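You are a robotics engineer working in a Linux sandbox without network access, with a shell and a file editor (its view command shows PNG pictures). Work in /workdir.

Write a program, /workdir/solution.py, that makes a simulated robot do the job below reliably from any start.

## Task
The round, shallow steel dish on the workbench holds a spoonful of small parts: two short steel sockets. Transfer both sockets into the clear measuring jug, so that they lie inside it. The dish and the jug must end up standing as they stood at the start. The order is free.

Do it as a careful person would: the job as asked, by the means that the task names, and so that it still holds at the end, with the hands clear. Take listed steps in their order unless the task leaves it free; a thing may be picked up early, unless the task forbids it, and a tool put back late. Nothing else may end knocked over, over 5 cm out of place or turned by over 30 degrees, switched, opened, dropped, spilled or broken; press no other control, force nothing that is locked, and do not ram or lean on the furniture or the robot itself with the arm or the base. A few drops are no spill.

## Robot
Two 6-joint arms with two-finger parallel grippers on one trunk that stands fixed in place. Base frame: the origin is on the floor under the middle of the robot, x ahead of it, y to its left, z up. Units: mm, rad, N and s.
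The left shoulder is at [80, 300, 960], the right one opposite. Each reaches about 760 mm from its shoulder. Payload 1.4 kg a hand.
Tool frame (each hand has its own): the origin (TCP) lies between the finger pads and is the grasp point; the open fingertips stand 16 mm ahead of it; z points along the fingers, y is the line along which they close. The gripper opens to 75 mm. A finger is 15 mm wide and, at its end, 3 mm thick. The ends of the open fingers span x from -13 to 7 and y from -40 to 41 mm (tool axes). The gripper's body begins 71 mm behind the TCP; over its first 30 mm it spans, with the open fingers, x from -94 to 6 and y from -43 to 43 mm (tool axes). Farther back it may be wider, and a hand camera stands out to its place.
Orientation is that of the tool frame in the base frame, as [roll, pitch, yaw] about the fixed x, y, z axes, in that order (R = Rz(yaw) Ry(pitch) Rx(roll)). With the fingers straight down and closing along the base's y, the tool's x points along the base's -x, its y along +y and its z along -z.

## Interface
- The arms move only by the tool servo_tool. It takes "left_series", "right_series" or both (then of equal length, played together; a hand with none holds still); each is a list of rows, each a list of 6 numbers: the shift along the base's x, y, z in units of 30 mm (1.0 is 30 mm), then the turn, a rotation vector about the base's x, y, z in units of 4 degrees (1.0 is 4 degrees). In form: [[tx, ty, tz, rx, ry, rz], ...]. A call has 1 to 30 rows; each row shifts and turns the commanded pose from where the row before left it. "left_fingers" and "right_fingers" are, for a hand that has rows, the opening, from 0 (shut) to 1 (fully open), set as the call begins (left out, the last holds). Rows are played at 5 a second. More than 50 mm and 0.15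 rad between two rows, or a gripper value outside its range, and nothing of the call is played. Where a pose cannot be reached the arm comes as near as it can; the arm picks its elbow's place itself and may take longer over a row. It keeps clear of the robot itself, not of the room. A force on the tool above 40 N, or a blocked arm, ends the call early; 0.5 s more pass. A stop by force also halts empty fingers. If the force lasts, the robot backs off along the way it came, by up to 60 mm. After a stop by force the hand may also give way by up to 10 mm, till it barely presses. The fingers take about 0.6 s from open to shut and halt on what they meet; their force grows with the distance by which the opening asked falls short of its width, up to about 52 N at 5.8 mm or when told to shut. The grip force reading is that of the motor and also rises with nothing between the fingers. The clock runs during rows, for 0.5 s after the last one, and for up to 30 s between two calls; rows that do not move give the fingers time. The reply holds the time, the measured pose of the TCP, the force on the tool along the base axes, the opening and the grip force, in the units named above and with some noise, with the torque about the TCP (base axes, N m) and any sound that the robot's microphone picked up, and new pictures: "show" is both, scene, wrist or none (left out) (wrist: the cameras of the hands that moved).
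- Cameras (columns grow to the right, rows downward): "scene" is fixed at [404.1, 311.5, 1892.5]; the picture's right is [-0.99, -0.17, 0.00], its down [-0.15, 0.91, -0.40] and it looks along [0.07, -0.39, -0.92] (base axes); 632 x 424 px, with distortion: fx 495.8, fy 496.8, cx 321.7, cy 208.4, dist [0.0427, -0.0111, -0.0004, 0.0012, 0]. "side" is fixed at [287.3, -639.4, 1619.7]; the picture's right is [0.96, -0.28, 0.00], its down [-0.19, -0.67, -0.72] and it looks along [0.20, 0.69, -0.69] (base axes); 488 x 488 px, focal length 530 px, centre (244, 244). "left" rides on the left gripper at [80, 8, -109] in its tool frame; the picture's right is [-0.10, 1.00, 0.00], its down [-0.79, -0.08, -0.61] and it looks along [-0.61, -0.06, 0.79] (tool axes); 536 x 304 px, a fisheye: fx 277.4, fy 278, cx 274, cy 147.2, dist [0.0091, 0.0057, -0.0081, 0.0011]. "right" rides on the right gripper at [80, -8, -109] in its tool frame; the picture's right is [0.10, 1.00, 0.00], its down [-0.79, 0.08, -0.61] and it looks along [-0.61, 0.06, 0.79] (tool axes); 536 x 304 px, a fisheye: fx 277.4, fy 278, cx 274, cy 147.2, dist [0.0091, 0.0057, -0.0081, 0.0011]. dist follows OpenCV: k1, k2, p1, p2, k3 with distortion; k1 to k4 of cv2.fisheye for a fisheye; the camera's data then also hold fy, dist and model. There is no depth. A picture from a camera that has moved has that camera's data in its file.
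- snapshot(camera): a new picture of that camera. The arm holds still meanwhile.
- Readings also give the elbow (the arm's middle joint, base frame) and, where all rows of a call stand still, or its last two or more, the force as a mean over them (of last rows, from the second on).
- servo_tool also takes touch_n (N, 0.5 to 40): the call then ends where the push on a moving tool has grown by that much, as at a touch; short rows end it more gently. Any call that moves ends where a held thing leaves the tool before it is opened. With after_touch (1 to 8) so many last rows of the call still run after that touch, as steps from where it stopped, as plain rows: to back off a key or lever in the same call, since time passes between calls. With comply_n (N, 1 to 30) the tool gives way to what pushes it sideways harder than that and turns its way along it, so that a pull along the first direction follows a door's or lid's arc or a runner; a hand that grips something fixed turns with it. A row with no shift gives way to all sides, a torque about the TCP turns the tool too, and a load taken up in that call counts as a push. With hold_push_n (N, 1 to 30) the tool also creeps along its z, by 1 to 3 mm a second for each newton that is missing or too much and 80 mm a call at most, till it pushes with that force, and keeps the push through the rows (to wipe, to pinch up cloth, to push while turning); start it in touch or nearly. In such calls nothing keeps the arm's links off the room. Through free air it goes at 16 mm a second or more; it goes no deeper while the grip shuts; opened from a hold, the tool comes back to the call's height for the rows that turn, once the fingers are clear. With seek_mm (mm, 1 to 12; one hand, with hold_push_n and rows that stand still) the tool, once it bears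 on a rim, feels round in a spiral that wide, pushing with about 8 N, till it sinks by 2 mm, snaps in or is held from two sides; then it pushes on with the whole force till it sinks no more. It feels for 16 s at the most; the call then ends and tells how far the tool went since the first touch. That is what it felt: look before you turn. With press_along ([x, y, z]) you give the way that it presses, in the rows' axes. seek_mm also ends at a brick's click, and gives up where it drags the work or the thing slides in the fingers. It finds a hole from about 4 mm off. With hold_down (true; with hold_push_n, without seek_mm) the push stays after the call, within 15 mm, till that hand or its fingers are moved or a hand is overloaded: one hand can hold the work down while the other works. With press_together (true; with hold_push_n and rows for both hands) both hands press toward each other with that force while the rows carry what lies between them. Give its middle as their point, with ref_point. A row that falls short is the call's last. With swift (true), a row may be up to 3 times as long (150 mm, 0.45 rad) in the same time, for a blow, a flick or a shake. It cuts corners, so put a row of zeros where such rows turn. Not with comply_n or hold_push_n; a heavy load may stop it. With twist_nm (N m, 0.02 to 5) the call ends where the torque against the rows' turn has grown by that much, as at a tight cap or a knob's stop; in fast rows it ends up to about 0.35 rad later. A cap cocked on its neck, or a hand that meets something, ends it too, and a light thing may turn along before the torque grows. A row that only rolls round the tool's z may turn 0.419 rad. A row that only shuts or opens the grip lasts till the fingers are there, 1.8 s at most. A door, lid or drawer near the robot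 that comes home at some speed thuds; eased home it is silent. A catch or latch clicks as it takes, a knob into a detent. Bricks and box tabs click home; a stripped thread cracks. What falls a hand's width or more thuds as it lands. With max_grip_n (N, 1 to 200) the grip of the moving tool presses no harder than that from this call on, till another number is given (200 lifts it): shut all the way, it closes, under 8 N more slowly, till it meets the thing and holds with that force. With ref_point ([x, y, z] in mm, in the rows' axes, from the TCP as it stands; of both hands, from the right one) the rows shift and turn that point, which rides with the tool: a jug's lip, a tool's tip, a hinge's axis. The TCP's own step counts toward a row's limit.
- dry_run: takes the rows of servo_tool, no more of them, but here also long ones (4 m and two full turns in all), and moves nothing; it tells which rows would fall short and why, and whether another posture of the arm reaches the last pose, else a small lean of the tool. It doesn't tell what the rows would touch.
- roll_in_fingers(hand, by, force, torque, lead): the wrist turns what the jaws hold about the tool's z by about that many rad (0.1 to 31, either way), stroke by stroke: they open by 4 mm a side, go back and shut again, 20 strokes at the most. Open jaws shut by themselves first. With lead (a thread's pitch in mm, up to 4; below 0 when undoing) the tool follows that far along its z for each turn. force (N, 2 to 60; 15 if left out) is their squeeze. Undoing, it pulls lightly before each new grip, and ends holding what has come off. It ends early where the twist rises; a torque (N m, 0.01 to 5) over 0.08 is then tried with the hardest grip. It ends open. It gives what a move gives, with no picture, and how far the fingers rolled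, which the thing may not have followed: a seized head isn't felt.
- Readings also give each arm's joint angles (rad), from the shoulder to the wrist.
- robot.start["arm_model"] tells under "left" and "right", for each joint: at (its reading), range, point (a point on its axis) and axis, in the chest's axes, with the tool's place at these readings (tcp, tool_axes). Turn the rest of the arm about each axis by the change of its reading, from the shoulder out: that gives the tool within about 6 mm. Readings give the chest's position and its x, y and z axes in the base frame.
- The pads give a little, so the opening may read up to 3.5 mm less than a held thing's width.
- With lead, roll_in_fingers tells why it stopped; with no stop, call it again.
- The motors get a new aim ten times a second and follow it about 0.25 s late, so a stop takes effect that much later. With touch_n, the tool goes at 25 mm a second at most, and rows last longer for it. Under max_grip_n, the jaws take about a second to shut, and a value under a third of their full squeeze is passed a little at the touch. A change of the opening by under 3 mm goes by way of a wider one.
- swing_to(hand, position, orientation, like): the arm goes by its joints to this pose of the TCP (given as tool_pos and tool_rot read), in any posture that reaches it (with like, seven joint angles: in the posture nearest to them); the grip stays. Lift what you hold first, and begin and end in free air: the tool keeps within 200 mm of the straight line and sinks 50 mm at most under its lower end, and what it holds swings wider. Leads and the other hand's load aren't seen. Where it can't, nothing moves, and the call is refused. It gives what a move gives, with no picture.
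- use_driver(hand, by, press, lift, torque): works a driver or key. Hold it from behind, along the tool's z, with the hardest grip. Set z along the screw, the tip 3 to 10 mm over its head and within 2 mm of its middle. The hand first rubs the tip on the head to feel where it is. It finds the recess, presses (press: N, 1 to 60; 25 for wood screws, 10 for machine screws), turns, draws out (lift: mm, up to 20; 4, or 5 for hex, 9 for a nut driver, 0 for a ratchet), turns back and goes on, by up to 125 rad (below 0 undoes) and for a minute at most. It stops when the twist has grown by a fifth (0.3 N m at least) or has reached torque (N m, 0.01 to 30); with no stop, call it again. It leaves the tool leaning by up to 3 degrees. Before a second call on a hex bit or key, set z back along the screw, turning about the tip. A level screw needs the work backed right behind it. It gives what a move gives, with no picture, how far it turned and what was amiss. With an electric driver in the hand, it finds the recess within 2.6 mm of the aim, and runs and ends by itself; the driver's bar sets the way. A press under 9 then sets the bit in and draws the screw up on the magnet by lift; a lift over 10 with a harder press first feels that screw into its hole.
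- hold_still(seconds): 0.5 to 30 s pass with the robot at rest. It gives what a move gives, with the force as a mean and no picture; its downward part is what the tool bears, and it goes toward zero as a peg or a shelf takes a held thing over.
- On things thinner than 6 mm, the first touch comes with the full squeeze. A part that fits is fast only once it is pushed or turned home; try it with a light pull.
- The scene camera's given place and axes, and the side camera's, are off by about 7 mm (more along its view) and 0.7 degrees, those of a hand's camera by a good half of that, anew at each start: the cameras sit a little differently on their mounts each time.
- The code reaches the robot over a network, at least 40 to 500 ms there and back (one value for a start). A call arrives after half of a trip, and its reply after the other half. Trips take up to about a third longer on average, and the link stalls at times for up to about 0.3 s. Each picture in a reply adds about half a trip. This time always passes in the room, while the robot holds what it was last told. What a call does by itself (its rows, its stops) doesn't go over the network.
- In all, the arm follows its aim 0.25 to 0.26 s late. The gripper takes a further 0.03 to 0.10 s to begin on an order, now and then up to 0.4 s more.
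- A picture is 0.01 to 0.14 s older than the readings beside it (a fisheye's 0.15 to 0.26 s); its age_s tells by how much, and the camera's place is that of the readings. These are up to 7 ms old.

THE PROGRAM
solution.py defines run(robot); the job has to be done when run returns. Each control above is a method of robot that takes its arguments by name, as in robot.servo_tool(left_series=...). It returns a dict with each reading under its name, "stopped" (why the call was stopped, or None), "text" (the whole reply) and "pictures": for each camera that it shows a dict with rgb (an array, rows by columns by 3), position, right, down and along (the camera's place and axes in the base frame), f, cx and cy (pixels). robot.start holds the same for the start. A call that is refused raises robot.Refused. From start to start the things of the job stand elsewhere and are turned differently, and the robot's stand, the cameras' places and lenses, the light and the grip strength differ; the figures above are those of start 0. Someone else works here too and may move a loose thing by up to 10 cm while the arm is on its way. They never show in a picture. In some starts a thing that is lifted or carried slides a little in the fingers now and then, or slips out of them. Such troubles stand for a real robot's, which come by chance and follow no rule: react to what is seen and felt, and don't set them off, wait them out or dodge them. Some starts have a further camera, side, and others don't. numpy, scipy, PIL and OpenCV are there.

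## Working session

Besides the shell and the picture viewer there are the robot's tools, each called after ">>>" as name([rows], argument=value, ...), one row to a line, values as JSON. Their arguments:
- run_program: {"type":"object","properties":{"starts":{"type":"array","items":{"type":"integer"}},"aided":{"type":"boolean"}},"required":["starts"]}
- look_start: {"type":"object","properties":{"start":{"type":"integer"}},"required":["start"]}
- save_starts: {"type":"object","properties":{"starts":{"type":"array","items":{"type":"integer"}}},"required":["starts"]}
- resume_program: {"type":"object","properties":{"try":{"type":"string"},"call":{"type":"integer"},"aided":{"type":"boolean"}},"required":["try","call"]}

Start 0 reads:
clock: 0.0
left_tool_pos: [397.6, 302.6, 885.7]
left_tool_rot: [3.135, 0.002, -3.141]
left_ft_force: [0.7, 0.1, -0.6]
left_moment: [0.01, -0.02, 0.01]
left_finger_gap: 75.1
left_finger_force: 0.1
left_joint angles: [-0.003, 0.466, 0.0, 1.625, 1.047, 1.578, -0.005]
left_elbow: [197.1, 304.5, 1200.3]
right_tool_pos: [399.0, -302.0, 884.4]
right_tool_rot: [-3.135, 0.009, -3.14]
right_ft_force: [0.1, -0.7, 0.1]
right_moment: [-0.01, 0.02, 0.0]
right_finger_gap: 75.1
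right_finger_force: 0.1
right_joint angles: [-0.002, 0.468, 0.0, 1.627, 1.038, 1.578, -0.005]
right_elbow: [197.9, -299.5, 1197.2]
chest position: [-0.2, 0.0, 959.9]
chest axes: [[1.0, 0.0, 0.0], [0.0, 1.0, 0.0], [0.0, 0.0, 1.0]]
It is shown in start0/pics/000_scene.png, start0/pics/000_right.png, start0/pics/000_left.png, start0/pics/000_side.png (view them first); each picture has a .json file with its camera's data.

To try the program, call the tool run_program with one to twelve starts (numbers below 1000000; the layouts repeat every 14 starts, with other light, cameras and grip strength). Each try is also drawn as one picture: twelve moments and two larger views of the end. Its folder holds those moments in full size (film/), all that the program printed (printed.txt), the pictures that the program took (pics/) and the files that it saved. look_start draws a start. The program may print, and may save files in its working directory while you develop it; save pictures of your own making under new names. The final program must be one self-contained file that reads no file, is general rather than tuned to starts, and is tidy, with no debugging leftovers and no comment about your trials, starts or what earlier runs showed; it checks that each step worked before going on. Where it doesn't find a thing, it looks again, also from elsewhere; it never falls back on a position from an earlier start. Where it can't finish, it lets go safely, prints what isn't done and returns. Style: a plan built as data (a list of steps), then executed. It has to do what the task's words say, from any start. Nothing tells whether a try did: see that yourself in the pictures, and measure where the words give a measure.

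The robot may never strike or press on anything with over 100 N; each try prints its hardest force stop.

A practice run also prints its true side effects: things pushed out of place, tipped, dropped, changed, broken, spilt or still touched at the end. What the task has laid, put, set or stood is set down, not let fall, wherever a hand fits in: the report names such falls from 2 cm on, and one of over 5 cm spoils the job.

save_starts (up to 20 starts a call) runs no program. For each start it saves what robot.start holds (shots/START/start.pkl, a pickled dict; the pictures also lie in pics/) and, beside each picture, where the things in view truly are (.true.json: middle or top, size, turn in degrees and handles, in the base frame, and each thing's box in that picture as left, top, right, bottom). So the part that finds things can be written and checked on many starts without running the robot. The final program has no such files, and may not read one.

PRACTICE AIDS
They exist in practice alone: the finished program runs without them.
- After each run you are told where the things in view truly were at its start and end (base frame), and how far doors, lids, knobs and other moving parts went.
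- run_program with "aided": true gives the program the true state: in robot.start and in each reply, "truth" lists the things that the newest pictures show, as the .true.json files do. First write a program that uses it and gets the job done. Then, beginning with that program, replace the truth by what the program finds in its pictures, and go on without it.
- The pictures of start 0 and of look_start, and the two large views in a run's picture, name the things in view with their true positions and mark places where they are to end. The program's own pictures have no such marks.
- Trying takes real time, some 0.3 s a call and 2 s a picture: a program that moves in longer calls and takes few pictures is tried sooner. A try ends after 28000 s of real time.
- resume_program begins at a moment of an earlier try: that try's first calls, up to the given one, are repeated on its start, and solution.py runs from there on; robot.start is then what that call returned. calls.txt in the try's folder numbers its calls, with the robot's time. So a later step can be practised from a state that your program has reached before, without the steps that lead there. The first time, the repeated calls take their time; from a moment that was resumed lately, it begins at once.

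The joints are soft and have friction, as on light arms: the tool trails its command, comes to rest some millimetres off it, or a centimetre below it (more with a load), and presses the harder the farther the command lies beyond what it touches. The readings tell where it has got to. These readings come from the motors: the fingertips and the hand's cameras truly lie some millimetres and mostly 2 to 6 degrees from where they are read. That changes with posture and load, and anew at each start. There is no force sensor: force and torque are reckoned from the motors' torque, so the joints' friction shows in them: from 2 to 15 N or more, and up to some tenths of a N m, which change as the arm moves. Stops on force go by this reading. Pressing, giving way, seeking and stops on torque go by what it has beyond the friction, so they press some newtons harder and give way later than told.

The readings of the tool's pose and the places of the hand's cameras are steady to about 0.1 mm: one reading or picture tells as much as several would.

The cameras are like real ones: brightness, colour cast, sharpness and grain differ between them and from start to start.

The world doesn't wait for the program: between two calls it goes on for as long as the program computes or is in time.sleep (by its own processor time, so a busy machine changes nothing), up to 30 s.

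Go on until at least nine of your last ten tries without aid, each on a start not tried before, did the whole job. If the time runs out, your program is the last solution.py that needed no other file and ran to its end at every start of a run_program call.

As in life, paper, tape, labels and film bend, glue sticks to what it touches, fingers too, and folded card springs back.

```bash
cd /workdir; ls -laR . | head -60; cat start0/pics/*.json; nproc; free -g; python3 -c "import cv2, numpy, scipy; print(cv2.__version__, numpy.__version__, scipy.__version__)"; pip list 2>/dev/null
```

```text
.:
total 16
drwxr-xr-x  4 agent agent 4096 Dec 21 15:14 .
drwxr-xr-x 22 root  root  4096 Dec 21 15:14 ..
drwxr-xr-x  2 agent agent 4096 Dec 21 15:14 pics
drwxr-xr-x  3 agent agent 4096 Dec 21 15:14 start0

./pics:
total 8
drwxr-xr-x 2 agent agent 4096 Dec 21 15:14 .
drwxr-xr-x 4 agent agent 4096 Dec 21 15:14 ..

./start0:
total 12
drwxr-xr-x 3 agent agent 4096 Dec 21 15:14 .
drwxr-xr-x 4 agent agent 4096 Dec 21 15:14 ..
drwxr-xr-x 2 agent agent 4096 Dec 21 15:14 pics

./start0/pics:
total 1200
drwxr-xr-x 2 agent agent   4096 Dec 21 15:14 .
drwxr-xr-x 3 agent agent   4096 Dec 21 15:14 ..
-rw-r--r-- 1 agent agent    272 Jan  1  1970 000_left.json
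-rw-r--r-- 1 agent agent 218371 Jan  1  1970 000_left.png
-rw-r--r-- 1 agent agent    273 Jan  1  1970 000_right.json
-rw-r--r-- 1 agent agent 205387 Jan  1  1970 000_right.png
-rw-r--r-- 1 agent agent    276 Jan  1  1970 000_scene.json
-rw-r--r-- 1 agent agent 378506 Jan  1  1970 000_scene.png
-rw-r--r-- 1 agent agent    196 Jan  1  1970 000_side.json
-rw-r--r-- 1 agent agent 390176 Jan  1  1970 000_side.png
{"position": [317.1, 310.5, 995.0], "right": [0.0985, 0.9951, 0.0076], "down": [0.7844, -0.0824, 0.6147], "along": [0.6123, -0.0545, -0.7888], "f": 277.4, "cx": 274.0, "cy": 147.2, "fy": 278.0, "dist": [0.0091, 0.0057, -0.0081, 0.0011], "model": "fisheye", "age_s": 0.191}{"position": [318.5, -309.0, 993.4], "right": [-0.0994, 0.9951, -0.0077], "down": [0.7809, 0.0829, 0.6192], "along": [0.6167, 0.0555, -0.7852], "f": 277.4, "cx": 274.0, "cy": 147.2, "fy": 278.0, "dist": [0.0091, 0.0057, -0.0081, 0.0011], "model": "fisheye", "age_s": 0.205}{"position": [404.1, 311.5, 1892.5], "right": [-0.9863, -0.1651, 0.0], "down": [-0.1516, 0.9051, -0.3973], "along": [0.0656, -0.3918, -0.9177], "f": 495.8, "cx": 321.7, "cy": 208.4, "fy": 496.8, "dist": [0.0427, -0.0111, -0.0004, 0.0012, 0], "model": "radial", "age_s": 0.026}{"position": [287.3, -639.4, 1619.7], "right": [0.9604, -0.2787, 0.0], "down": [-0.1931, -0.6655, -0.7209], "along": [0.2009, 0.6924, -0.693], "f": 529.8, "cx": 244.0, "cy": 244.0, "age_s": 0.023}2
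               total        used        free      shared  buff/cache   available
Mem:               3           0           3           0           0           3
Swap:              0           0           0
4.12.0 2.3.5 1.16.1
```

View /workdir/start0/pics/000_scene.png

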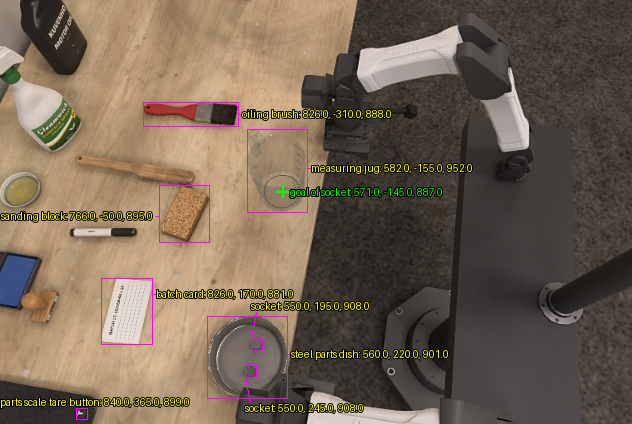

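View /workdir/start0/pics/000_right.png

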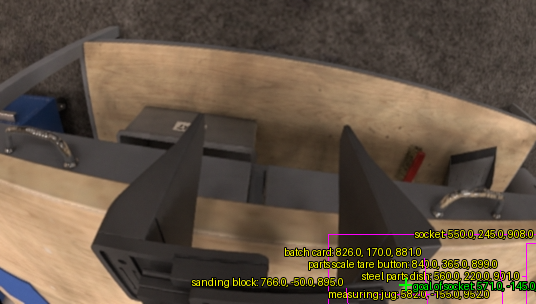

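View /workdir/start0/pics/000_left.png

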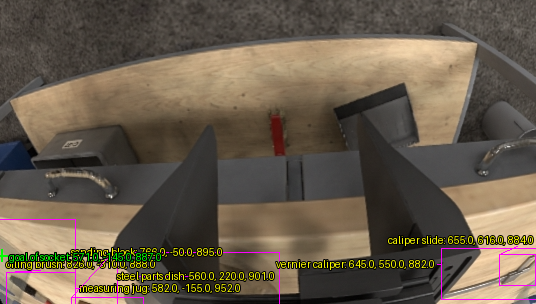

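View /workdir/start0/pics/000_side.png

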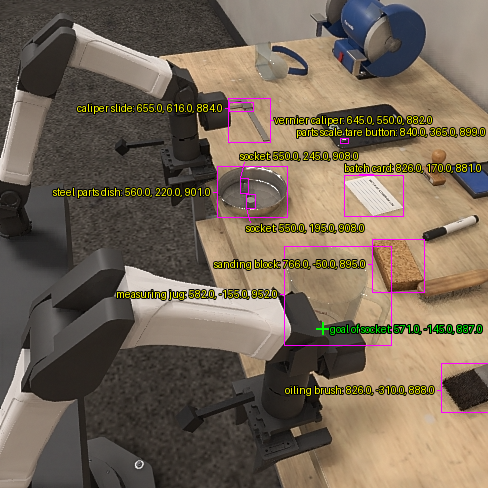

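>>> save_starts(starts=[0,1,2,3,4,5,6,7,8,9,10,11,12,13,14,15,16,17,18,19])

```text
shots/0: start.pkl, pics/000_scene.true.json, pics/000_right.true.json, pics/000_left.true.json, pics/000_side.true.json
shots/1: start.pkl, pics/000_scene.true.json, pics/000_right.true.json, pics/000_left.true.json, pics/000_side.true.json
shots/2: start.pkl, pics/000_scene.true.json, pics/000_right.true.json, pics/000_left.true.json, pics/000_side.true.json
shots/3: start.pkl, pics/000_scene.true.json, pics/000_right.true.json, pics/000_left.true.json, pics/000_side.true.json
shots/4: start.pkl, pics/000_scene.true.json, pics/000_right.true.json, pics/000_left.true.json, pics/000_side.true.json
shots/5: start.pkl, pics/000_scene.true.json, pics/000_right.true.json, pics/000_left.true.json, pics/000_side.true.json
shots/6: start.pkl, pics/000_scene.true.json, pics/000_right.true.json, pics/000_left.true.json, pics/000_side.true.json
shots/7: start.pkl, pics/000_scene.true.json, pics/000_right.true.json, pics/000_left.true.json, pics/000_side.true.json
shots/8: start.pkl, pics/000_scene.true.json, pics/000_right.true.json, pics/000_left.true.json, pics/000_side.true.json
shots/9: start.pkl, pics/000_scene.true.json, pics/000_right.true.json, pics/000_left.true.json, pics/000_side.true.json
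shots/10: start.pkl, pics/000_scene.true.json, pics/000_right.true.json, pics/000_left.true.json, pics/000_side.true.json
shots/11: start.pkl, pics/000_scene.true.json, pics/000_right.true.json, pics/000_left.true.json, pics/000_side.true.json
shots/12: start.pkl, pics/000_scene.true.json, pics/000_right.true.json, pics/000_left.true.json, pics/000_side.true.json
shots/13: start.pkl, pics/000_scene.true.json, pics/000_right.true.json, pics/000_left.true.json, pics/000_side.true.json
shots/14: start.pkl, pics/000_scene.true.json, pics/000_right.true.json, pics/000_left.true.json, pics/000_side.true.json
shots/15: start.pkl, pics/000_scene.true.json, pics/000_right.true.json, pics/000_left.true.json, pics/000_side.true.json
shots/16: start.pkl, pics/000_scene.true.json, pics/000_right.true.json, pics/000_left.true.json, pics/000_side.true.json
shots/17: start.pkl, pics/000_scene.true.json, pics/000_right.true.json, pics/000_left.true.json, pics/000_side.true.json
shots/18: start.pkl, pics/000_scene.true.json, pics/000_right.true.json, pics/000_left.true.json, pics/000_side.true.json
shots/19: start.pkl, pics/000_scene.true.json, pics/000_right.true.json, pics/000_left.true.json, pics/000_side.true.json
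```

```bash
cd /workdir; ls shots/0 shots/0/pics; cat shots/0/pics/000_scene.true.json; echo; python3 -c "
import pickle
d=pickle.load(open('shots/0/start.pkl','rb'))
for k,v in d.items():
    if k=='pictures':
        for c,p in v.items(): print(c,{a:(b if a!='rgb' else b.shape) for a,b in p.items()})
    else: print(k,':',v)
"
```

```text
shots/0:
pics
start.pkl

shots/0/pics:
000_left.json
000_left.png
000_left.true.json
000_right.json
000_right.png
000_right.true.json
000_scene.json
000_scene.png
000_scene.true.json
000_side.json
000_side.png
000_side.true.json
{"time_s": 0.0, "things": [{"name": "socket", "centre": [550.0, 195.0, 908.0], "size": [26.0, 23.0, 28.0], "yaw": -180.0, "tilt": 0, "foot_top_z": [894.0, 922.0], "box": [251, 339, 262, 350]}, {"name": "measuring jug", "centre": [582.0, -155.0, 952.0], "size": [173.0, 120.0, 145.0], "yaw": -44.0, "tilt": 0, "foot_top_z": [880.0, 1025.0], "handles": [[640.0, -211.0, 960.0]], "box": [247, 129, 307, 212]}, {"name": "socket", "centre": [550.0, 245.0, 908.0], "size": [24.0, 21.0, 28.0], "yaw": -180.0, "tilt": 0, "foot_top_z": [894.0, 922.0], "box": [245, 365, 256, 377]}, {"name": "steel parts dish", "centre": [560.0, 220.0, 901.0], "size": [150.0, 146.0, 42.0], "yaw": 180.0, "tilt": 0, "foot_top_z": [880.0, 922.0], "box": [207, 316, 287, 398]}, {"name": "vernier caliper", "centre": [645.0, 550.0, 882.0], "size": [220.0, 58.0, 4.0], "yaw": -90.0, "tilt": 0, "foot_top_z": [880.0, 884.0]}, {"name": "caliper slide", "centre": [655.0, 616.0, 884.0], "moves": "slides", "axis": [0.0, -1.0, 0.0], "now": 20.0, "shut_open": [0.0, 150.0]}, {"name": "oiling brush", "centre": [826.0, -310.0, 888.0], "size": [220.0, 51.0, 17.0], "yaw": -175.0, "tilt": 0, "foot_top_z": [880.0, 897.0], "handles": [[890.0, -304.0, 888.0]], "box":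 [143, 102, 238, 126]}, {"name": "sanding block", "centre": [766.0, -50.0, 895.0], "size": [110.0, 62.0, 30.0], "yaw": -100.0, "tilt": 0, "foot_top_z": [880.0, 910.0], "box": [159, 185, 209, 242]}, {"name": "parts scale tare button", "centre": [840.0, 365.0, 899.0], "handles": [[840.0, 365.0, 901.0]], "moves": "slides", "axis": [0.0, 0.0, -1.0], "now": -0.0, "shut_open": [0.0, 2.0], "box": [76, 408, 87, 419]}, {"name": "batch card", "centre": [826.0, 170.0, 881.0], "size": [127.0, 76.0, 2.0], "yaw": -85.0, "tilt": 0, "foot_top_z": [880.0, 882.0], "box": [101, 278, 152, 344]}]}
stopped : None
text : clock: 0.0
left_tool_pos: [397.6, 302.6, 885.7]
left_tool_rot: [3.135, 0.002, -3.141]
left_ft_force: [0.7, 0.1, -0.6]
left_moment: [0.01, -0.02, 0.01]
left_finger_gap: 75.1
left_finger_force: 0.1
left_joint angles: [-0.003, 0.466, 0.0, 1.625, 1.047, 1.578, -0.005]
left_elbow: [197.1, 304.5, 1200.3]
right_tool_pos: [399.0, -302.0, 884.4]
right_tool_rot: [-3.135, 0.009, -3.14]
right_ft_force: [0.1, -0.7, 0.1]
right_moment: [-0.01, 0.02, 0.0]
right_finger_gap: 75.1
right_finger_force: 0.1
right_joint angles: [-0.002, 0.468, 0.0, 1.627, 1.038, 1.578, -0.005]
right_elbow: [197.9, -299.5, 1197.2]
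chest position: [-0.2, 0.0, 959.9]
chest axes: [[1.0, 0.0, 0.0], [0.0, 1.0, 0.0], [0.0, 0.0, 1.0]]
clock : 0.0
left_tool_pos : [397.6, 302.6, 885.7]
left_tool_rot : [3.135, 0.002, -3.141]
left_ft_force : [0.7, 0.1, -0.6]
left_moment : [0.01, -0.02, 0.01]
left_finger_gap : 75.1
left_finger_force : 0.1
left_joint angles : [-0.003, 0.466, 0.0, 1.625, 1.047, 1.578, -0.005]
left_elbow : [197.1, 304.5, 1200.3]
right_tool_pos : [399.0, -302.0, 884.4]
right_tool_rot : [-3.135, 0.009, -3.14]
right_ft_force : [0.1, -0.7, 0.1]
right_moment : [-0.01, 0.02, 0.0]
right_finger_gap : 75.1
right_finger_force : 0.1
right_joint angles : [-0.002, 0.468, 0.0, 1.627, 1.038, 1.578, -0.005]
right_elbow : [197.9, -299.5, 1197.2]
chest position : [-0.2, 0.0, 959.9]
chest axes : [[1.0, 0.0, 0.0], [0.0, 1.0, 0.0], [0.0, 0.0, 1.0]]
scene {'position': array([ 404.1,  311.5, 1892.5]), 'right': array([-0.9863, -0.1651,  0.    ]), 'down': array([-0.1516,  0.9051, -0.3973]), 'along': array([ 0.0656, -0.3918, -0.9177]), 'f': 495.8, 'cx': 321.7, 'cy': 208.4, 'fy': 496.8, 'dist': array([ 0.0427, -0.0111, -0.0004,  0.0012,  0.    ]), 'model': 'radial', 'age_s': 0.026, 'rgb': (424, 632, 3)}
right {'position': array([ 318.5, -309. ,  993.4]), 'right': array([-0.0994,  0.9951, -0.0077]), 'down': array([0.7809, 0.0829, 0.6192]), 'along': array([ 0.6167,  0.0555, -0.7852]), 'f': 277.4, 'cx': 274.0, 'cy': 147.2, 'fy': 278.0, 'dist': array([ 0.0091,  0.0057, -0.0081,  0.0011]), 'model': 'fisheye', 'age_s': 0.205, 'rgb': (304, 536, 3)}
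left {'position': array([317.1, 310.5, 995. ]), 'right': array([0.0985, 0.9951, 0.0076]), 'down': array([ 0.7844, -0.0824,  0.6147]), 'along': array([ 0.6123, -0.0545, -0.7888]), 'f': 277.4, 'cx': 274.0, 'cy': 147.2, 'fy': 278.0, 'dist': array([ 0.0091,  0.0057, -0.0081,  0.0011]), 'model': 'fisheye', 'age_s': 0.191, 'rgb': (304, 536, 3)}
side {'position': array([ 287.3, -639.4, 1619.7]), 'right': array([ 0.9604, -0.2787,  0.    ]), 'down': array([-0.1931, -0.6655, -0.7209]), 'along': array([ 0.2009,  0.6924, -0.693 ]), 'f': 529.8, 'cx': 244.0, 'cy': 244.0, 'age_s': 0.023, 'rgb': (488, 488, 3)}
arm_model : {'left': {'at': [-0.00401, 0.46583, 0.0, 1.6256, 1.04772, 1.57795, -0.00489], 'range': [[-2.58309, 3.01942], [-1.53589, 2.05949], [0.0, 0.0], [0.03491, 3.05433], [-1.53589, 1.53589], [0.03491, 3.10669], [-2.05949, 2.05949]], 'point': [[60.0, 300.0, -40.9], [80.0, 300.1, 0.0], [80.0, 300.1, 0.0], [198.6, 300.5, 235.9], [440.9, 301.5, 166.1], [480.6, 301.7, 92.2], [441.2, 301.8, 56.8]], 'axis': [[0.0, 0.0, -1.0], [-0.0041, 1.0, 0.0], [0.0, 0.0, 0.0], [-0.0041, 1.0, 0.0], [-0.0041, 1.0, 0.0], [1.0, 0.0041, 0.0025], [-0.0025, -0.0072, 1.0]], 'slides': [False, False, False, False, False, False, False], 'tcp': [397.5, 302.8, -74.3], 'tool_axes': [[-1.0, 0.0008, -0.0025], [0.0008, 1.0, 0.0072], [0.0025, 0.0072, -1.0]]}, 'right': {'at': [-0.00192, 0.46722, 0.0, 1.62717, 1.03882, 1.5776, -0.00454], 'range': [[-2.58309, 3.01942], [-1.53589, 2.05949], [0.0, 0.0], [0.03491, 3.05433], [-1.53589, 1.53589], [0.03491, 3.10669], [-2.05949, 2.05949]], 'point': [[60.0, -300.0, -40.9], [80.0, -300.0, 0.0], [80.0, -300.0, 0.0], [198.9, -300.2, 235.7], [441.1, -300.7, 165.1], [481.2, -300.8, 91.5], [442.0, -300.9, 55.8]], 'axis': [[0.0, 0.0, 1.0], [0.0019, 1.0, 0.0], [0.0, 0.0, 0.0], [0.0019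, 1.0, 0.0], [0.0019, 1.0, 0.0], [-1.0, 0.0019, -0.0083], [0.0083, -0.0068, -0.9999]], 'slides': [False, False, False, False, False, False, False], 'tcp': [399.1, -301.9, -75.5], 'tool_axes': [[-1.0, -0.0026, -0.0083], [-0.0026, 1.0, -0.0068], [0.0083, -0.0068, -0.9999]]}}
```

```bash
cd /workdir; mkdir -p dev; cat > dev/summ.py <<'E'
import pickle,json,glob,os,sys
import numpy as np
for s in sorted(int(x) for x in os.listdir('shots')):
    d=pickle.load(open(f'shots/{s}/start.pkl','rb'))
    print('==',s,list(d['pictures']), 'chest',d['chest position'],'L',d['left_tool_pos'],'R',d['right_tool_pos'])
    p=d['pictures']['scene']; print('   scene',p['position'],p['along'],p['f'],p['rgb'].shape)
    seen={}
    for f in glob.glob(f'shots/{s}/pics/*.true.json'):
        for t in json.load(open(f))['things']:
            seen[(t['name'],tuple(t['centre']))]=t
    for (n,c),t in sorted(seen.items()):
        if n in('socket','measuring jug','steel parts dish'): print('   ',n,c,t.get('size'),t.get('yaw'),t.get('tilt'),t.get('foot_top_z'),t.get('handles'))
    print('    others:',[(n,c) for (n,c) in seen if n not in('socket','measuring jug','steel parts dish')])
E
python3 dev/summ.py
```

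```text
== 0 ['scene', 'right', 'left', 'side'] chest [-0.2, 0.0, 959.9] L [397.6, 302.6, 885.7] R [399.0, -302.0, 884.4]
   scene [ 404.1  311.5 1892.5] [ 0.0656 -0.3918 -0.9177] 495.8 (424, 632, 3)
    measuring jug (582.0, -155.0, 952.0) [173.0, 120.0, 145.0] -44.0 0 [880.0, 1025.0] [[640.0, -211.0, 960.0]]
    socket (550.0, 195.0, 908.0) [26.0, 23.0, 28.0] -180.0 0 [894.0, 922.0] None
    socket (550.0, 245.0, 908.0) [24.0, 21.0, 28.0] -180.0 0 [894.0, 922.0] None
    steel parts dish (560.0, 220.0, 901.0) [150.0, 146.0, 42.0] 180.0 0 [880.0, 922.0] None
    others: [('vernier caliper', (645.0, 550.0, 882.0)), ('caliper slide', (655.0, 616.0, 884.0)), ('oiling brush', (826.0, -310.0, 888.0)), ('sanding block', (766.0, -50.0, 895.0)), ('parts scale tare button', (840.0, 365.0, 899.0)), ('batch card', (826.0, 170.0, 881.0))]
== 1 ['scene', 'right', 'left', 'side'] chest [0.0, 0.0, 960.0] L [394.4, 300.0, 888.9] R [397.6, -301.0, 883.2]
   scene [ 269.8  -89.  1920.1] [ 0.2592  0.1296 -0.9571] 568.6 (424, 632, 3)
    measuring jug (639.0, -83.0, 952.0) [173.0, 120.0, 145.0] 78.0 0 [880.0, 1025.0] [[655.0, -4.0, 960.0]]
    socket (610.0, 189.0, 908.0) [26.0, 23.0, 28.0] -180.0 0 [894.0, 922.0] None
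    socket (610.0, 239.0, 908.0) [24.0, 21.0, 28.0] -180.0 0 [894.0, 922.0] None
    steel parts dish (620.0, 214.0, 901.0) [150.0, 146.0, 42.0] 180.0 0 [880.0, 922.0] None
    others: [('vernier caliper', (645.0, 500.0, 882.0)), ('caliper slide', (655.0, 566.0, 884.0)), ('parts scale tare button', (840.0, 315.0, 899.0)), ('middle workbench drawer', (745.0, -50.0, 755.0))]
== 2 ['scene', 'right', 'left', 'side'] chest [-0.0, -0.1, 960.0] L [398.6, 300.4, 885.5] R [307.6, -298.9, 884.8]
   scene [ 254.2   -7.5 1942. ] [ 0.2861 -0.0643 -0.956 ] 568.6 (424, 632, 3)
    measuring jug (563.0, -251.0, 952.0) [173.0, 120.0, 145.0] -5.0 0 [880.0, 1025.0] [[643.0, -259.0, 960.0]]
    socket (610.0, 39.0, 908.0) [26.0, 23.0, 28.0] -180.0 0 [894.0, 922.0] None
    socket (610.0, 89.0, 908.0) [24.0, 21.0, 28.0] -180.0 0 [894.0, 922.0] None
    steel parts dish (620.0, 64.0, 901.0) [150.0, 146.0, 42.0] 180.0 0 [880.0, 922.0] None
    others: [('vernier caliper', (645.0, 450.0, 882.0)), ('caliper slide', (655.0, 516.0, 884.0)), ('left workbench drawer', (745.0, 505.0, 755.0)), ('parts scale tare button', (840.0, 265.0, 899.0))]
== 3 ['scene', 'right', 'left', 'side'] chest [-0.0, -0.1, 959.8] L [398.0, 301.7, 885.7] R [397.1, -299.8, 884.6]
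   scene [ 421.5   59.3 1958. ] [ 0.0685  0.0435 -0.9967] 568.6 (424, 632, 3)
    measuring jug (610.0, 33.0, 952.0) [173.0, 120.0, 145.0] -34.0 0 [880.0, 1025.0] [[677.0, -12.0, 960.0]]
    socket (586.0, 195.0, 908.0) [26.0, 23.0, 28.0] -180.0 0 [894.0, 922.0] None
    socket (586.0, 245.0, 908.0) [24.0, 21.0, 28.0] -180.0 0 [894.0, 922.0] None
    steel parts dish (596.0, 220.0, 901.0) [150.0, 146.0, 42.0] 180.0 0 [880.0, 922.0] None
    others: [('vernier caliper', (695.0, 550.0, 882.0)), ('caliper slide', (705.0, 616.0, 884.0))]
== 4 ['scene', 'right', 'left', 'side'] chest [-0.0, 0.1, 959.9] L [399.6, 299.5, 885.2] R [398.5, -298.0, 884.4]
   scene [ 225.1  -81.7 1903.9] [ 0.3233  0.0952 -0.9415] 568.6 (424, 632, 3)
    measuring jug (612.0, -165.0, 952.0) [173.0, 120.0, 145.0] 178.0 0 [880.0, 1025.0] [[532.0, -162.0, 960.0]]
    socket (589.0, 95.0, 908.0) [26.0, 23.0, 28.0] -180.0 0 [894.0, 922.0] None
    socket (589.0, 145.0, 908.0) [24.0, 21.0, 28.0] -180.0 0 [894.0, 922.0] None
    steel parts dish (599.0, 120.0, 901.0) [150.0, 146.0, 42.0] 180.0 0 [880.0, 922.0] None
    others: [('vernier caliper', (695.0, 450.0, 882.0)), ('caliper slide', (705.0, 516.0, 884.0)), ('sanding block', (805.0, -150.0, 895.0))]
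== 5 ['scene', 'right', 'left', 'side'] chest [-0.0, -0.1, 959.9] L [393.0, 297.7, 890.2] R [396.2, -301.2, 884.3]
   scene [ 345.8   -6.9 1944.3] [ 0.1588  0.1804 -0.9707] 568.6 (424, 632, 3)
    measuring jug (565.0, 75.0, 952.0) [173.0, 120.0, 145.0] -39.0 0 [880.0, 1025.0] [[628.0, 24.0, 960.0]]
    socket (610.0, 242.0, 908.0) [26.0, 23.0, 28.0] -180.0 0 [894.0, 922.0] None
    socket (610.0, 292.0, 908.0) [24.0, 21.0, 28.0] -180.0 0 [894.0, 922.0] None
    steel parts dish (620.0, 267.0, 901.0) [150.0, 146.0, 42.0] 180.0 0 [880.0, 922.0] None
    others: [('vernier caliper', (645.0, 550.0, 882.0)), ('caliper slide', (655.0, 616.0, 884.0))]
== 6 ['scene', 'right', 'left', 'side'] chest [-0.0, -0.0, 959.8] L [394.1, 298.7, 886.3] R [396.6, -302.6, 884.3]
   scene [ 436.  -136.6 1956.1] [ 0.1271  0.1671 -0.9777] 568.6 (424, 632, 3)
    measuring jug (667.0, -123.0, 952.0) [173.0, 120.0, 145.0] -87.0 0 [880.0, 1025.0] [[671.0, -203.0, 960.0]]
    socket (618.0, 95.0, 908.0) [26.0, 23.0, 28.0] -180.0 0 [894.0, 922.0] None
    socket (618.0, 145.0, 908.0) [24.0, 21.0, 28.0] -180.0 0 [894.0, 922.0] None
    steel parts dish (628.0, 120.0, 901.0) [150.0, 146.0, 42.0] 180.0 0 [880.0, 922.0] None
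    others: [('vernier caliper', (695.0, 450.0, 882.0)), ('caliper slide', (705.0, 516.0, 884.0))]
== 7 ['scene', 'right', 'left', 'side'] chest [0.0, 0.1, 959.9] L [398.0, 297.9, 885.7] R [398.5, -298.7, 884.5]
   scene [ 305.1    9.4 1932.2] [ 0.2364  0.0103 -0.9716] 568.6 (424, 632, 3)
    measuring jug (568.0, -111.0, 952.0) [173.0, 120.0, 145.0] 152.0 0 [880.0, 1025.0] [[497.0, -74.0, 960.0]]
    socket (610.0, 204.0, 908.0) [26.0, 23.0, 28.0] -180.0 0 [894.0, 922.0] None
    socket (610.0, 254.0, 908.0) [24.0, 21.0, 28.0] -180.0 0 [894.0, 922.0] None
    steel parts dish (620.0, 229.0, 901.0) [150.0, 146.0, 42.0] 180.0 0 [880.0, 922.0] None
    others: [('vernier caliper', (645.0, 500.0, 882.0)), ('caliper slide', (655.0, 566.0, 884.0)), ('parts scale tare button', (840.0, 315.0, 899.0)), ('middle workbench drawer', (745.0, -50.0, 755.0))]
== 8 ['scene', 'right', 'left', 'side'] chest [0.0, 0.1, 960.1] L [393.5, 301.6, 891.0] R [397.2, -301.9, 884.5]
   scene [ 173.2   42.8 1890.1] [ 0.4142 -0.028  -0.9097] 568.6 (424, 632, 3)
    measuring jug (588.0, -89.0, 952.0) [173.0, 120.0, 145.0] 41.0 0 [880.0, 1025.0] [[649.0, -37.0, 960.0]]
    socket (610.0, 219.0, 908.0) [26.0, 23.0, 28.0] -180.0 0 [894.0, 922.0] None
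    socket (610.0, 269.0, 908.0) [24.0, 21.0, 28.0] -180.0 0 [894.0, 922.0] None
    steel parts dish (620.0, 244.0, 901.0) [150.0, 146.0, 42.0] 180.0 0 [880.0, 922.0] None
    others: [('vernier caliper', (645.0, 500.0, 882.0)), ('caliper slide', (655.0, 566.0, 884.0)), ('parts scale tare button', (840.0, 315.0, 899.0)), ('middle workbench drawer', (745.0, -50.0, 755.0))]
== 9 ['scene', 'right', 'left', 'side'] chest [-0.1, 0.1, 960.0] L [398.9, 297.4, 884.3] R [399.6, -301.1, 884.4]
   scene [ 260.4   56.6 1918.2] [ 0.3115 -0.0527 -0.9488] 568.6 (424, 632, 3)
    measuring jug (612.0, -13.0, 952.0) [173.0, 120.0, 145.0] 20.0 0 [880.0, 1025.0] [[687.0, 14.0, 960.0]]
    socket (610.0, 192.0, 908.0) [26.0, 23.0, 28.0] -180.0 0 [894.0, 922.0] None
    socket (610.0, 242.0, 908.0) [24.0, 21.0, 28.0] -180.0 0 [894.0, 922.0] None
    steel parts dish (620.0, 217.0, 901.0) [150.0, 146.0, 42.0] 180.0 0 [880.0, 922.0] None
    others: [('vernier caliper', (645.0, 500.0, 882.0)), ('caliper slide', (655.0, 566.0, 884.0)), ('parts scale tare button', (840.0, 315.0, 899.0)), ('middle workbench drawer', (745.0, -50.0, 755.0))]
== 10 ['scene', 'right', 'left', 'side'] chest [-0.1, 0.1, 960.3] L [397.4, 300.6, 884.6] R [397.1, -303.1, 884.4]
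   scene [ 284.6 -127.2 1921.8] [ 0.2559  0.1273 -0.9583] 568.6 (424, 632, 3)
    measuring jug (616.0, -163.0, 952.0) [173.0, 120.0, 145.0] 102.0 0 [880.0, 1025.0] [[600.0, -84.0, 960.0]]
    socket (640.0, 95.0, 908.0) [26.0, 23.0, 28.0] -180.0 0 [894.0, 922.0] None
    socket (640.0, 145.0, 908.0) [24.0, 21.0, 28.0] -180.0 0 [894.0, 922.0] None
    steel parts dish (650.0, 120.0, 901.0) [150.0, 146.0, 42.0] 180.0 0 [880.0, 922.0] None
    others: [('vernier caliper', (645.0, 450.0, 882.0)), ('caliper slide', (655.0, 516.0, 884.0)), ('middle workbench drawer', (745.0, -100.0, 755.0)), ('left workbench drawer', (745.0, 505.0, 755.0)), ('parts scale tare button', (840.0, 265.0, 899.0))]
== 11 ['scene', 'right', 'left', 'side'] chest [-0.1, -0.0, 960.1] L [397.4, 297.1, 885.0] R [398.6, -302.5, 884.4]
   scene [ 446.6  319.8 1887.3] [ 0.0204 -0.3455 -0.9382] 568.6 (424, 632, 3)
    measuring jug (565.0, -49.0, 952.0) [173.0, 120.0, 145.0] 18.0 0 [880.0, 1025.0] [[641.0, -25.0, 960.0]]
    socket (610.0, 186.0, 908.0) [26.0, 23.0, 28.0] -180.0 0 [894.0, 922.0] None
    socket (610.0, 236.0, 908.0) [24.0, 21.0, 28.0] -180.0 0 [894.0, 922.0] None
    steel parts dish (620.0, 211.0, 901.0) [150.0, 146.0, 42.0] 180.0 0 [880.0, 922.0] None
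    others: [('vernier caliper', (645.0, 500.0, 882.0)), ('caliper slide', (655.0, 566.0, 884.0)), ('parts scale tare button', (840.0, 315.0, 899.0)), ('middle workbench drawer', (745.0, -50.0, 755.0))]
== 12 ['scene', 'right', 'left', 'side'] chest [0.1, 0.0, 960.0] L [398.8, 297.3, 884.1] R [399.6, -302.3, 884.1]
   scene [ 291.6  156.  1914.4] [ 0.2406 -0.1878 -0.9523] 516.8 (424, 632, 3)
    measuring jug (575.0, -148.0, 952.0) [173.0, 120.0, 145.0] -96.0 0 [880.0, 1025.0] [[566.0, -228.0, 960.0]]
    socket (610.0, 190.0, 908.0) [26.0, 23.0, 28.0] -180.0 0 [894.0, 922.0] None
    socket (610.0, 240.0, 908.0) [24.0, 21.0, 28.0] -180.0 0 [894.0, 922.0] None
    steel parts dish (620.0, 215.0, 901.0) [150.0, 146.0, 42.0] 180.0 0 [880.0, 922.0] None
    others: [('vernier caliper', (645.0, 600.0, 882.0)), ('batch card', (826.0, 220.0, 881.0)), ('middle workbench drawer', (745.0, 50.0, 755.0)), ('right workbench drawer', (745.0, -555.0, 755.0)), ('caliper slide', (655.0, 666.0, 884.0))]
== 13 ['scene', 'right', 'left', 'side'] chest [0.1, 0.0, 960.1] L [396.9, 299.3, 885.2] R [396.3, -300.4, 884.4]
   scene [ 623.5 -257.4 1942.6] [-0.085   0.2797 -0.9563] 568.6 (424, 632, 3)
    measuring jug (683.0, -118.0, 952.0) [173.0, 120.0, 145.0] -95.0 0 [880.0, 1025.0] [[676.0, -198.0, 960.0]]
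    socket (671.0, 145.0, 908.0) [26.0, 23.0, 28.0] -180.0 0 [894.0, 922.0] None
    socket (671.0, 195.0, 908.0) [24.0, 21.0, 28.0] -180.0 0 [894.0, 922.0] None
    steel parts dish (681.0, 170.0, 901.0) [150.0, 146.0, 42.0] 180.0 0 [880.0, 922.0] None
    others: [('vernier caliper', (645.0, 500.0, 882.0)), ('caliper slide', (655.0, 566.0, 884.0)), ('parts scale tare button', (840.0, 315.0, 899.0)), ('middle workbench drawer', (745.0, -50.0, 755.0))]
== 14 ['scene', 'right', 'left', 'side'] chest [-0.1, 0.1, 960.1] L [397.2, 300.1, 885.4] R [399.2, -297.6, 884.8]
   scene [ 202.    90.5 1896.3] [ 0.3455 -0.1199 -0.9307] 555.4 (424, 632, 3)
    measuring jug (582.0, -155.0, 952.0) [173.0, 120.0, 145.0] -44.0 0 [880.0, 1025.0] [[640.0, -211.0, 960.0]]
    socket (550.0, 195.0, 908.0) [26.0, 23.0, 28.0] -180.0 0 [894.0, 922.0] None
    socket (550.0, 245.0, 908.0) [24.0, 21.0, 28.0] -180.0 0 [894.0, 922.0] None
    steel parts dish (560.0, 220.0, 901.0) [150.0, 146.0, 42.0] 180.0 0 [880.0, 922.0] None
    others: [('vernier caliper', (645.0, 550.0, 882.0)), ('caliper slide', (655.0, 616.0, 884.0)), ('oiling brush', (826.0, -310.0, 888.0)), ('sanding block', (766.0, -50.0, 895.0)), ('parts scale tare button', (840.0, 365.0, 899.0)), ('batch card', (826.0, 170.0, 881.0))]
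== 15 ['scene', 'right', 'left', 'side'] chest [0.1, -0.0, 959.9] L [394.1, 300.0, 888.9] R [397.5, -298.3, 882.9]
   scene [ 707.6  193.4 1928.4] [-0.2472 -0.2115 -0.9456] 533.3 (424, 632, 3)
    measuring jug (639.0, -83.0, 952.0) [173.0, 120.0, 145.0] 78.0 0 [880.0, 1025.0] [[655.0, -4.0, 960.0]]
    socket (610.0, 189.0, 908.0) [26.0, 23.0, 28.0] -180.0 0 [894.0, 922.0] None
    socket (610.0, 239.0, 908.0) [24.0, 21.0, 28.0] -180.0 0 [894.0, 922.0] None
    steel parts dish (620.0, 214.0, 901.0) [150.0, 146.0, 42.0] 180.0 0 [880.0, 922.0] None
    others: [('vernier caliper', (645.0, 500.0, 882.0)), ('caliper slide', (655.0, 566.0, 884.0)), ('parts scale tare button', (840.0, 315.0, 899.0)), ('middle workbench drawer', (745.0, -50.0, 755.0))]
== 16 ['scene', 'right', 'left', 'side'] chest [0.1, 0.1, 960.0] L [398.8, 297.4, 885.3] R [307.1, -300.0, 884.9]
   scene [ 527.3  251.2 1928.1] [-0.0629 -0.4042 -0.9125] 563.3 (424, 632, 3)
    measuring jug (563.0, -251.0, 952.0) [173.0, 120.0, 145.0] -5.0 0 [880.0, 1025.0] [[643.0, -259.0, 960.0]]
    socket (610.0, 39.0, 908.0) [26.0, 23.0, 28.0] -180.0 0 [894.0, 922.0] None
    socket (610.0, 89.0, 908.0) [24.0, 21.0, 28.0] -180.0 0 [894.0, 922.0] None
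    steel parts dish (620.0, 64.0, 901.0) [150.0, 146.0, 42.0] 180.0 0 [880.0, 922.0] None
    others: [('vernier caliper', (645.0, 450.0, 882.0)), ('caliper slide', (655.0, 516.0, 884.0)), ('left workbench drawer', (745.0, 505.0, 755.0)), ('parts scale tare button', (840.0, 265.0, 899.0))]
== 17 ['scene', 'right', 'left', 'side'] chest [-0.1, 0.0, 960.1] L [397.5, 302.8, 885.5] R [397.0, -299.9, 884.8]
   scene [ 661.3 -263.8 1913.9] [-0.1926  0.3886 -0.9011] 568.6 (424, 632, 3)
    measuring jug (610.0, 33.0, 952.0) [173.0, 120.0, 145.0] -34.0 0 [880.0, 1025.0] [[677.0, -12.0, 960.0]]
    socket (586.0, 195.0, 908.0) [26.0, 23.0, 28.0] -180.0 0 [894.0, 922.0] None
    socket (586.0, 245.0, 908.0) [24.0, 21.0, 28.0] -180.0 0 [894.0, 922.0] None
    steel parts dish (596.0, 220.0, 901.0) [150.0, 146.0, 42.0] 180.0 0 [880.0, 922.0] None
    others: [('vernier caliper', (695.0, 550.0, 882.0)), ('caliper slide', (705.0, 616.0, 884.0))]
== 18 ['scene', 'right', 'left', 'side'] chest [-0.0, -0.0, 960.1] L [399.7, 298.7, 885.3] R [398.0, -300.8, 884.4]
   scene [ 364.6   90.  1943.4] [ 0.1551 -0.1547 -0.9757] 477.3 (424, 632, 3)
    measuring jug (612.0, -165.0, 952.0) [173.0, 120.0, 145.0] 178.0 0 [880.0, 1025.0] [[532.0, -162.0, 960.0]]
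    socket (589.0, 95.0, 908.0) [26.0, 23.0, 28.0] -180.0 0 [894.0, 922.0] None
    socket (589.0, 145.0, 908.0) [24.0, 21.0, 28.0] -180.0 0 [894.0, 922.0] None
    steel parts dish (599.0, 120.0, 901.0) [150.0, 146.0, 42.0] 180.0 0 [880.0, 922.0] None
    others: [('vernier caliper', (695.0, 450.0, 882.0)), ('caliper slide', (705.0, 516.0, 884.0)), ('sanding block', (805.0, -150.0, 895.0))]
== 19 ['scene', 'right', 'left', 'side'] chest [-0.1, 0.0, 960.0] L [394.0, 299.3, 891.6] R [396.5, -299.0, 884.1]
   scene [ 268.3   32.  1924.9] [ 0.2692  0.0073 -0.9631] 568.6 (424, 632, 3)
    measuring jug (565.0, 75.0, 952.0) [173.0, 120.0, 145.0] -39.0 0 [880.0, 1025.0] [[628.0, 24.0, 960.0]]
    socket (610.0, 242.0, 908.0) [26.0, 23.0, 28.0] -180.0 0 [894.0, 922.0] None
    socket (610.0, 292.0, 908.0) [24.0, 21.0, 28.0] -180.0 0 [894.0, 922.0] None
    steel parts dish (620.0, 267.0, 901.0) [150.0, 146.0, 42.0] 180.0 0 [880.0, 922.0] None
    others: [('vernier caliper', (645.0, 550.0, 882.0)), ('caliper slide', (655.0, 616.0, 884.0))]
```

```bash
cd /workdir; cat > dev/mont.py <<'E'
import pickle,cv2,numpy as np,sys
def mont(ims,cols):
    h=max(i.shape[0] for i in ims); w=max(i.shape[1] for i in ims)
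    rows=(len(ims)+cols-1)//cols
    M=np.zeros((rows*h,cols*w,3),np.uint8)
    for k,i in enumerate(ims):
        M[k//cols*h:k//cols*h+i.shape[0],k%cols*w:k%cols*w+i.shape[1]]=i
    return M
if __name__=='__main__':
  for a,rng in enumerate([range(0,6),range(6,12),range(12,18)]):
    ims=[]
    for s in rng:
        d=pickle.load(open(f'shots/{s}/start.pkl','rb'))
        i=d['pictures']['scene']['rgb'][...,::-1].copy()
        cv2.putText(i,str(s),(5,20),0,0.7,(0,255,255),2)
        ims.append(i)
    cv2.imwrite(f'dev/m{a}.png',mont(ims,2))
E
python3 dev/mont.py
```

```text
(no output)
```

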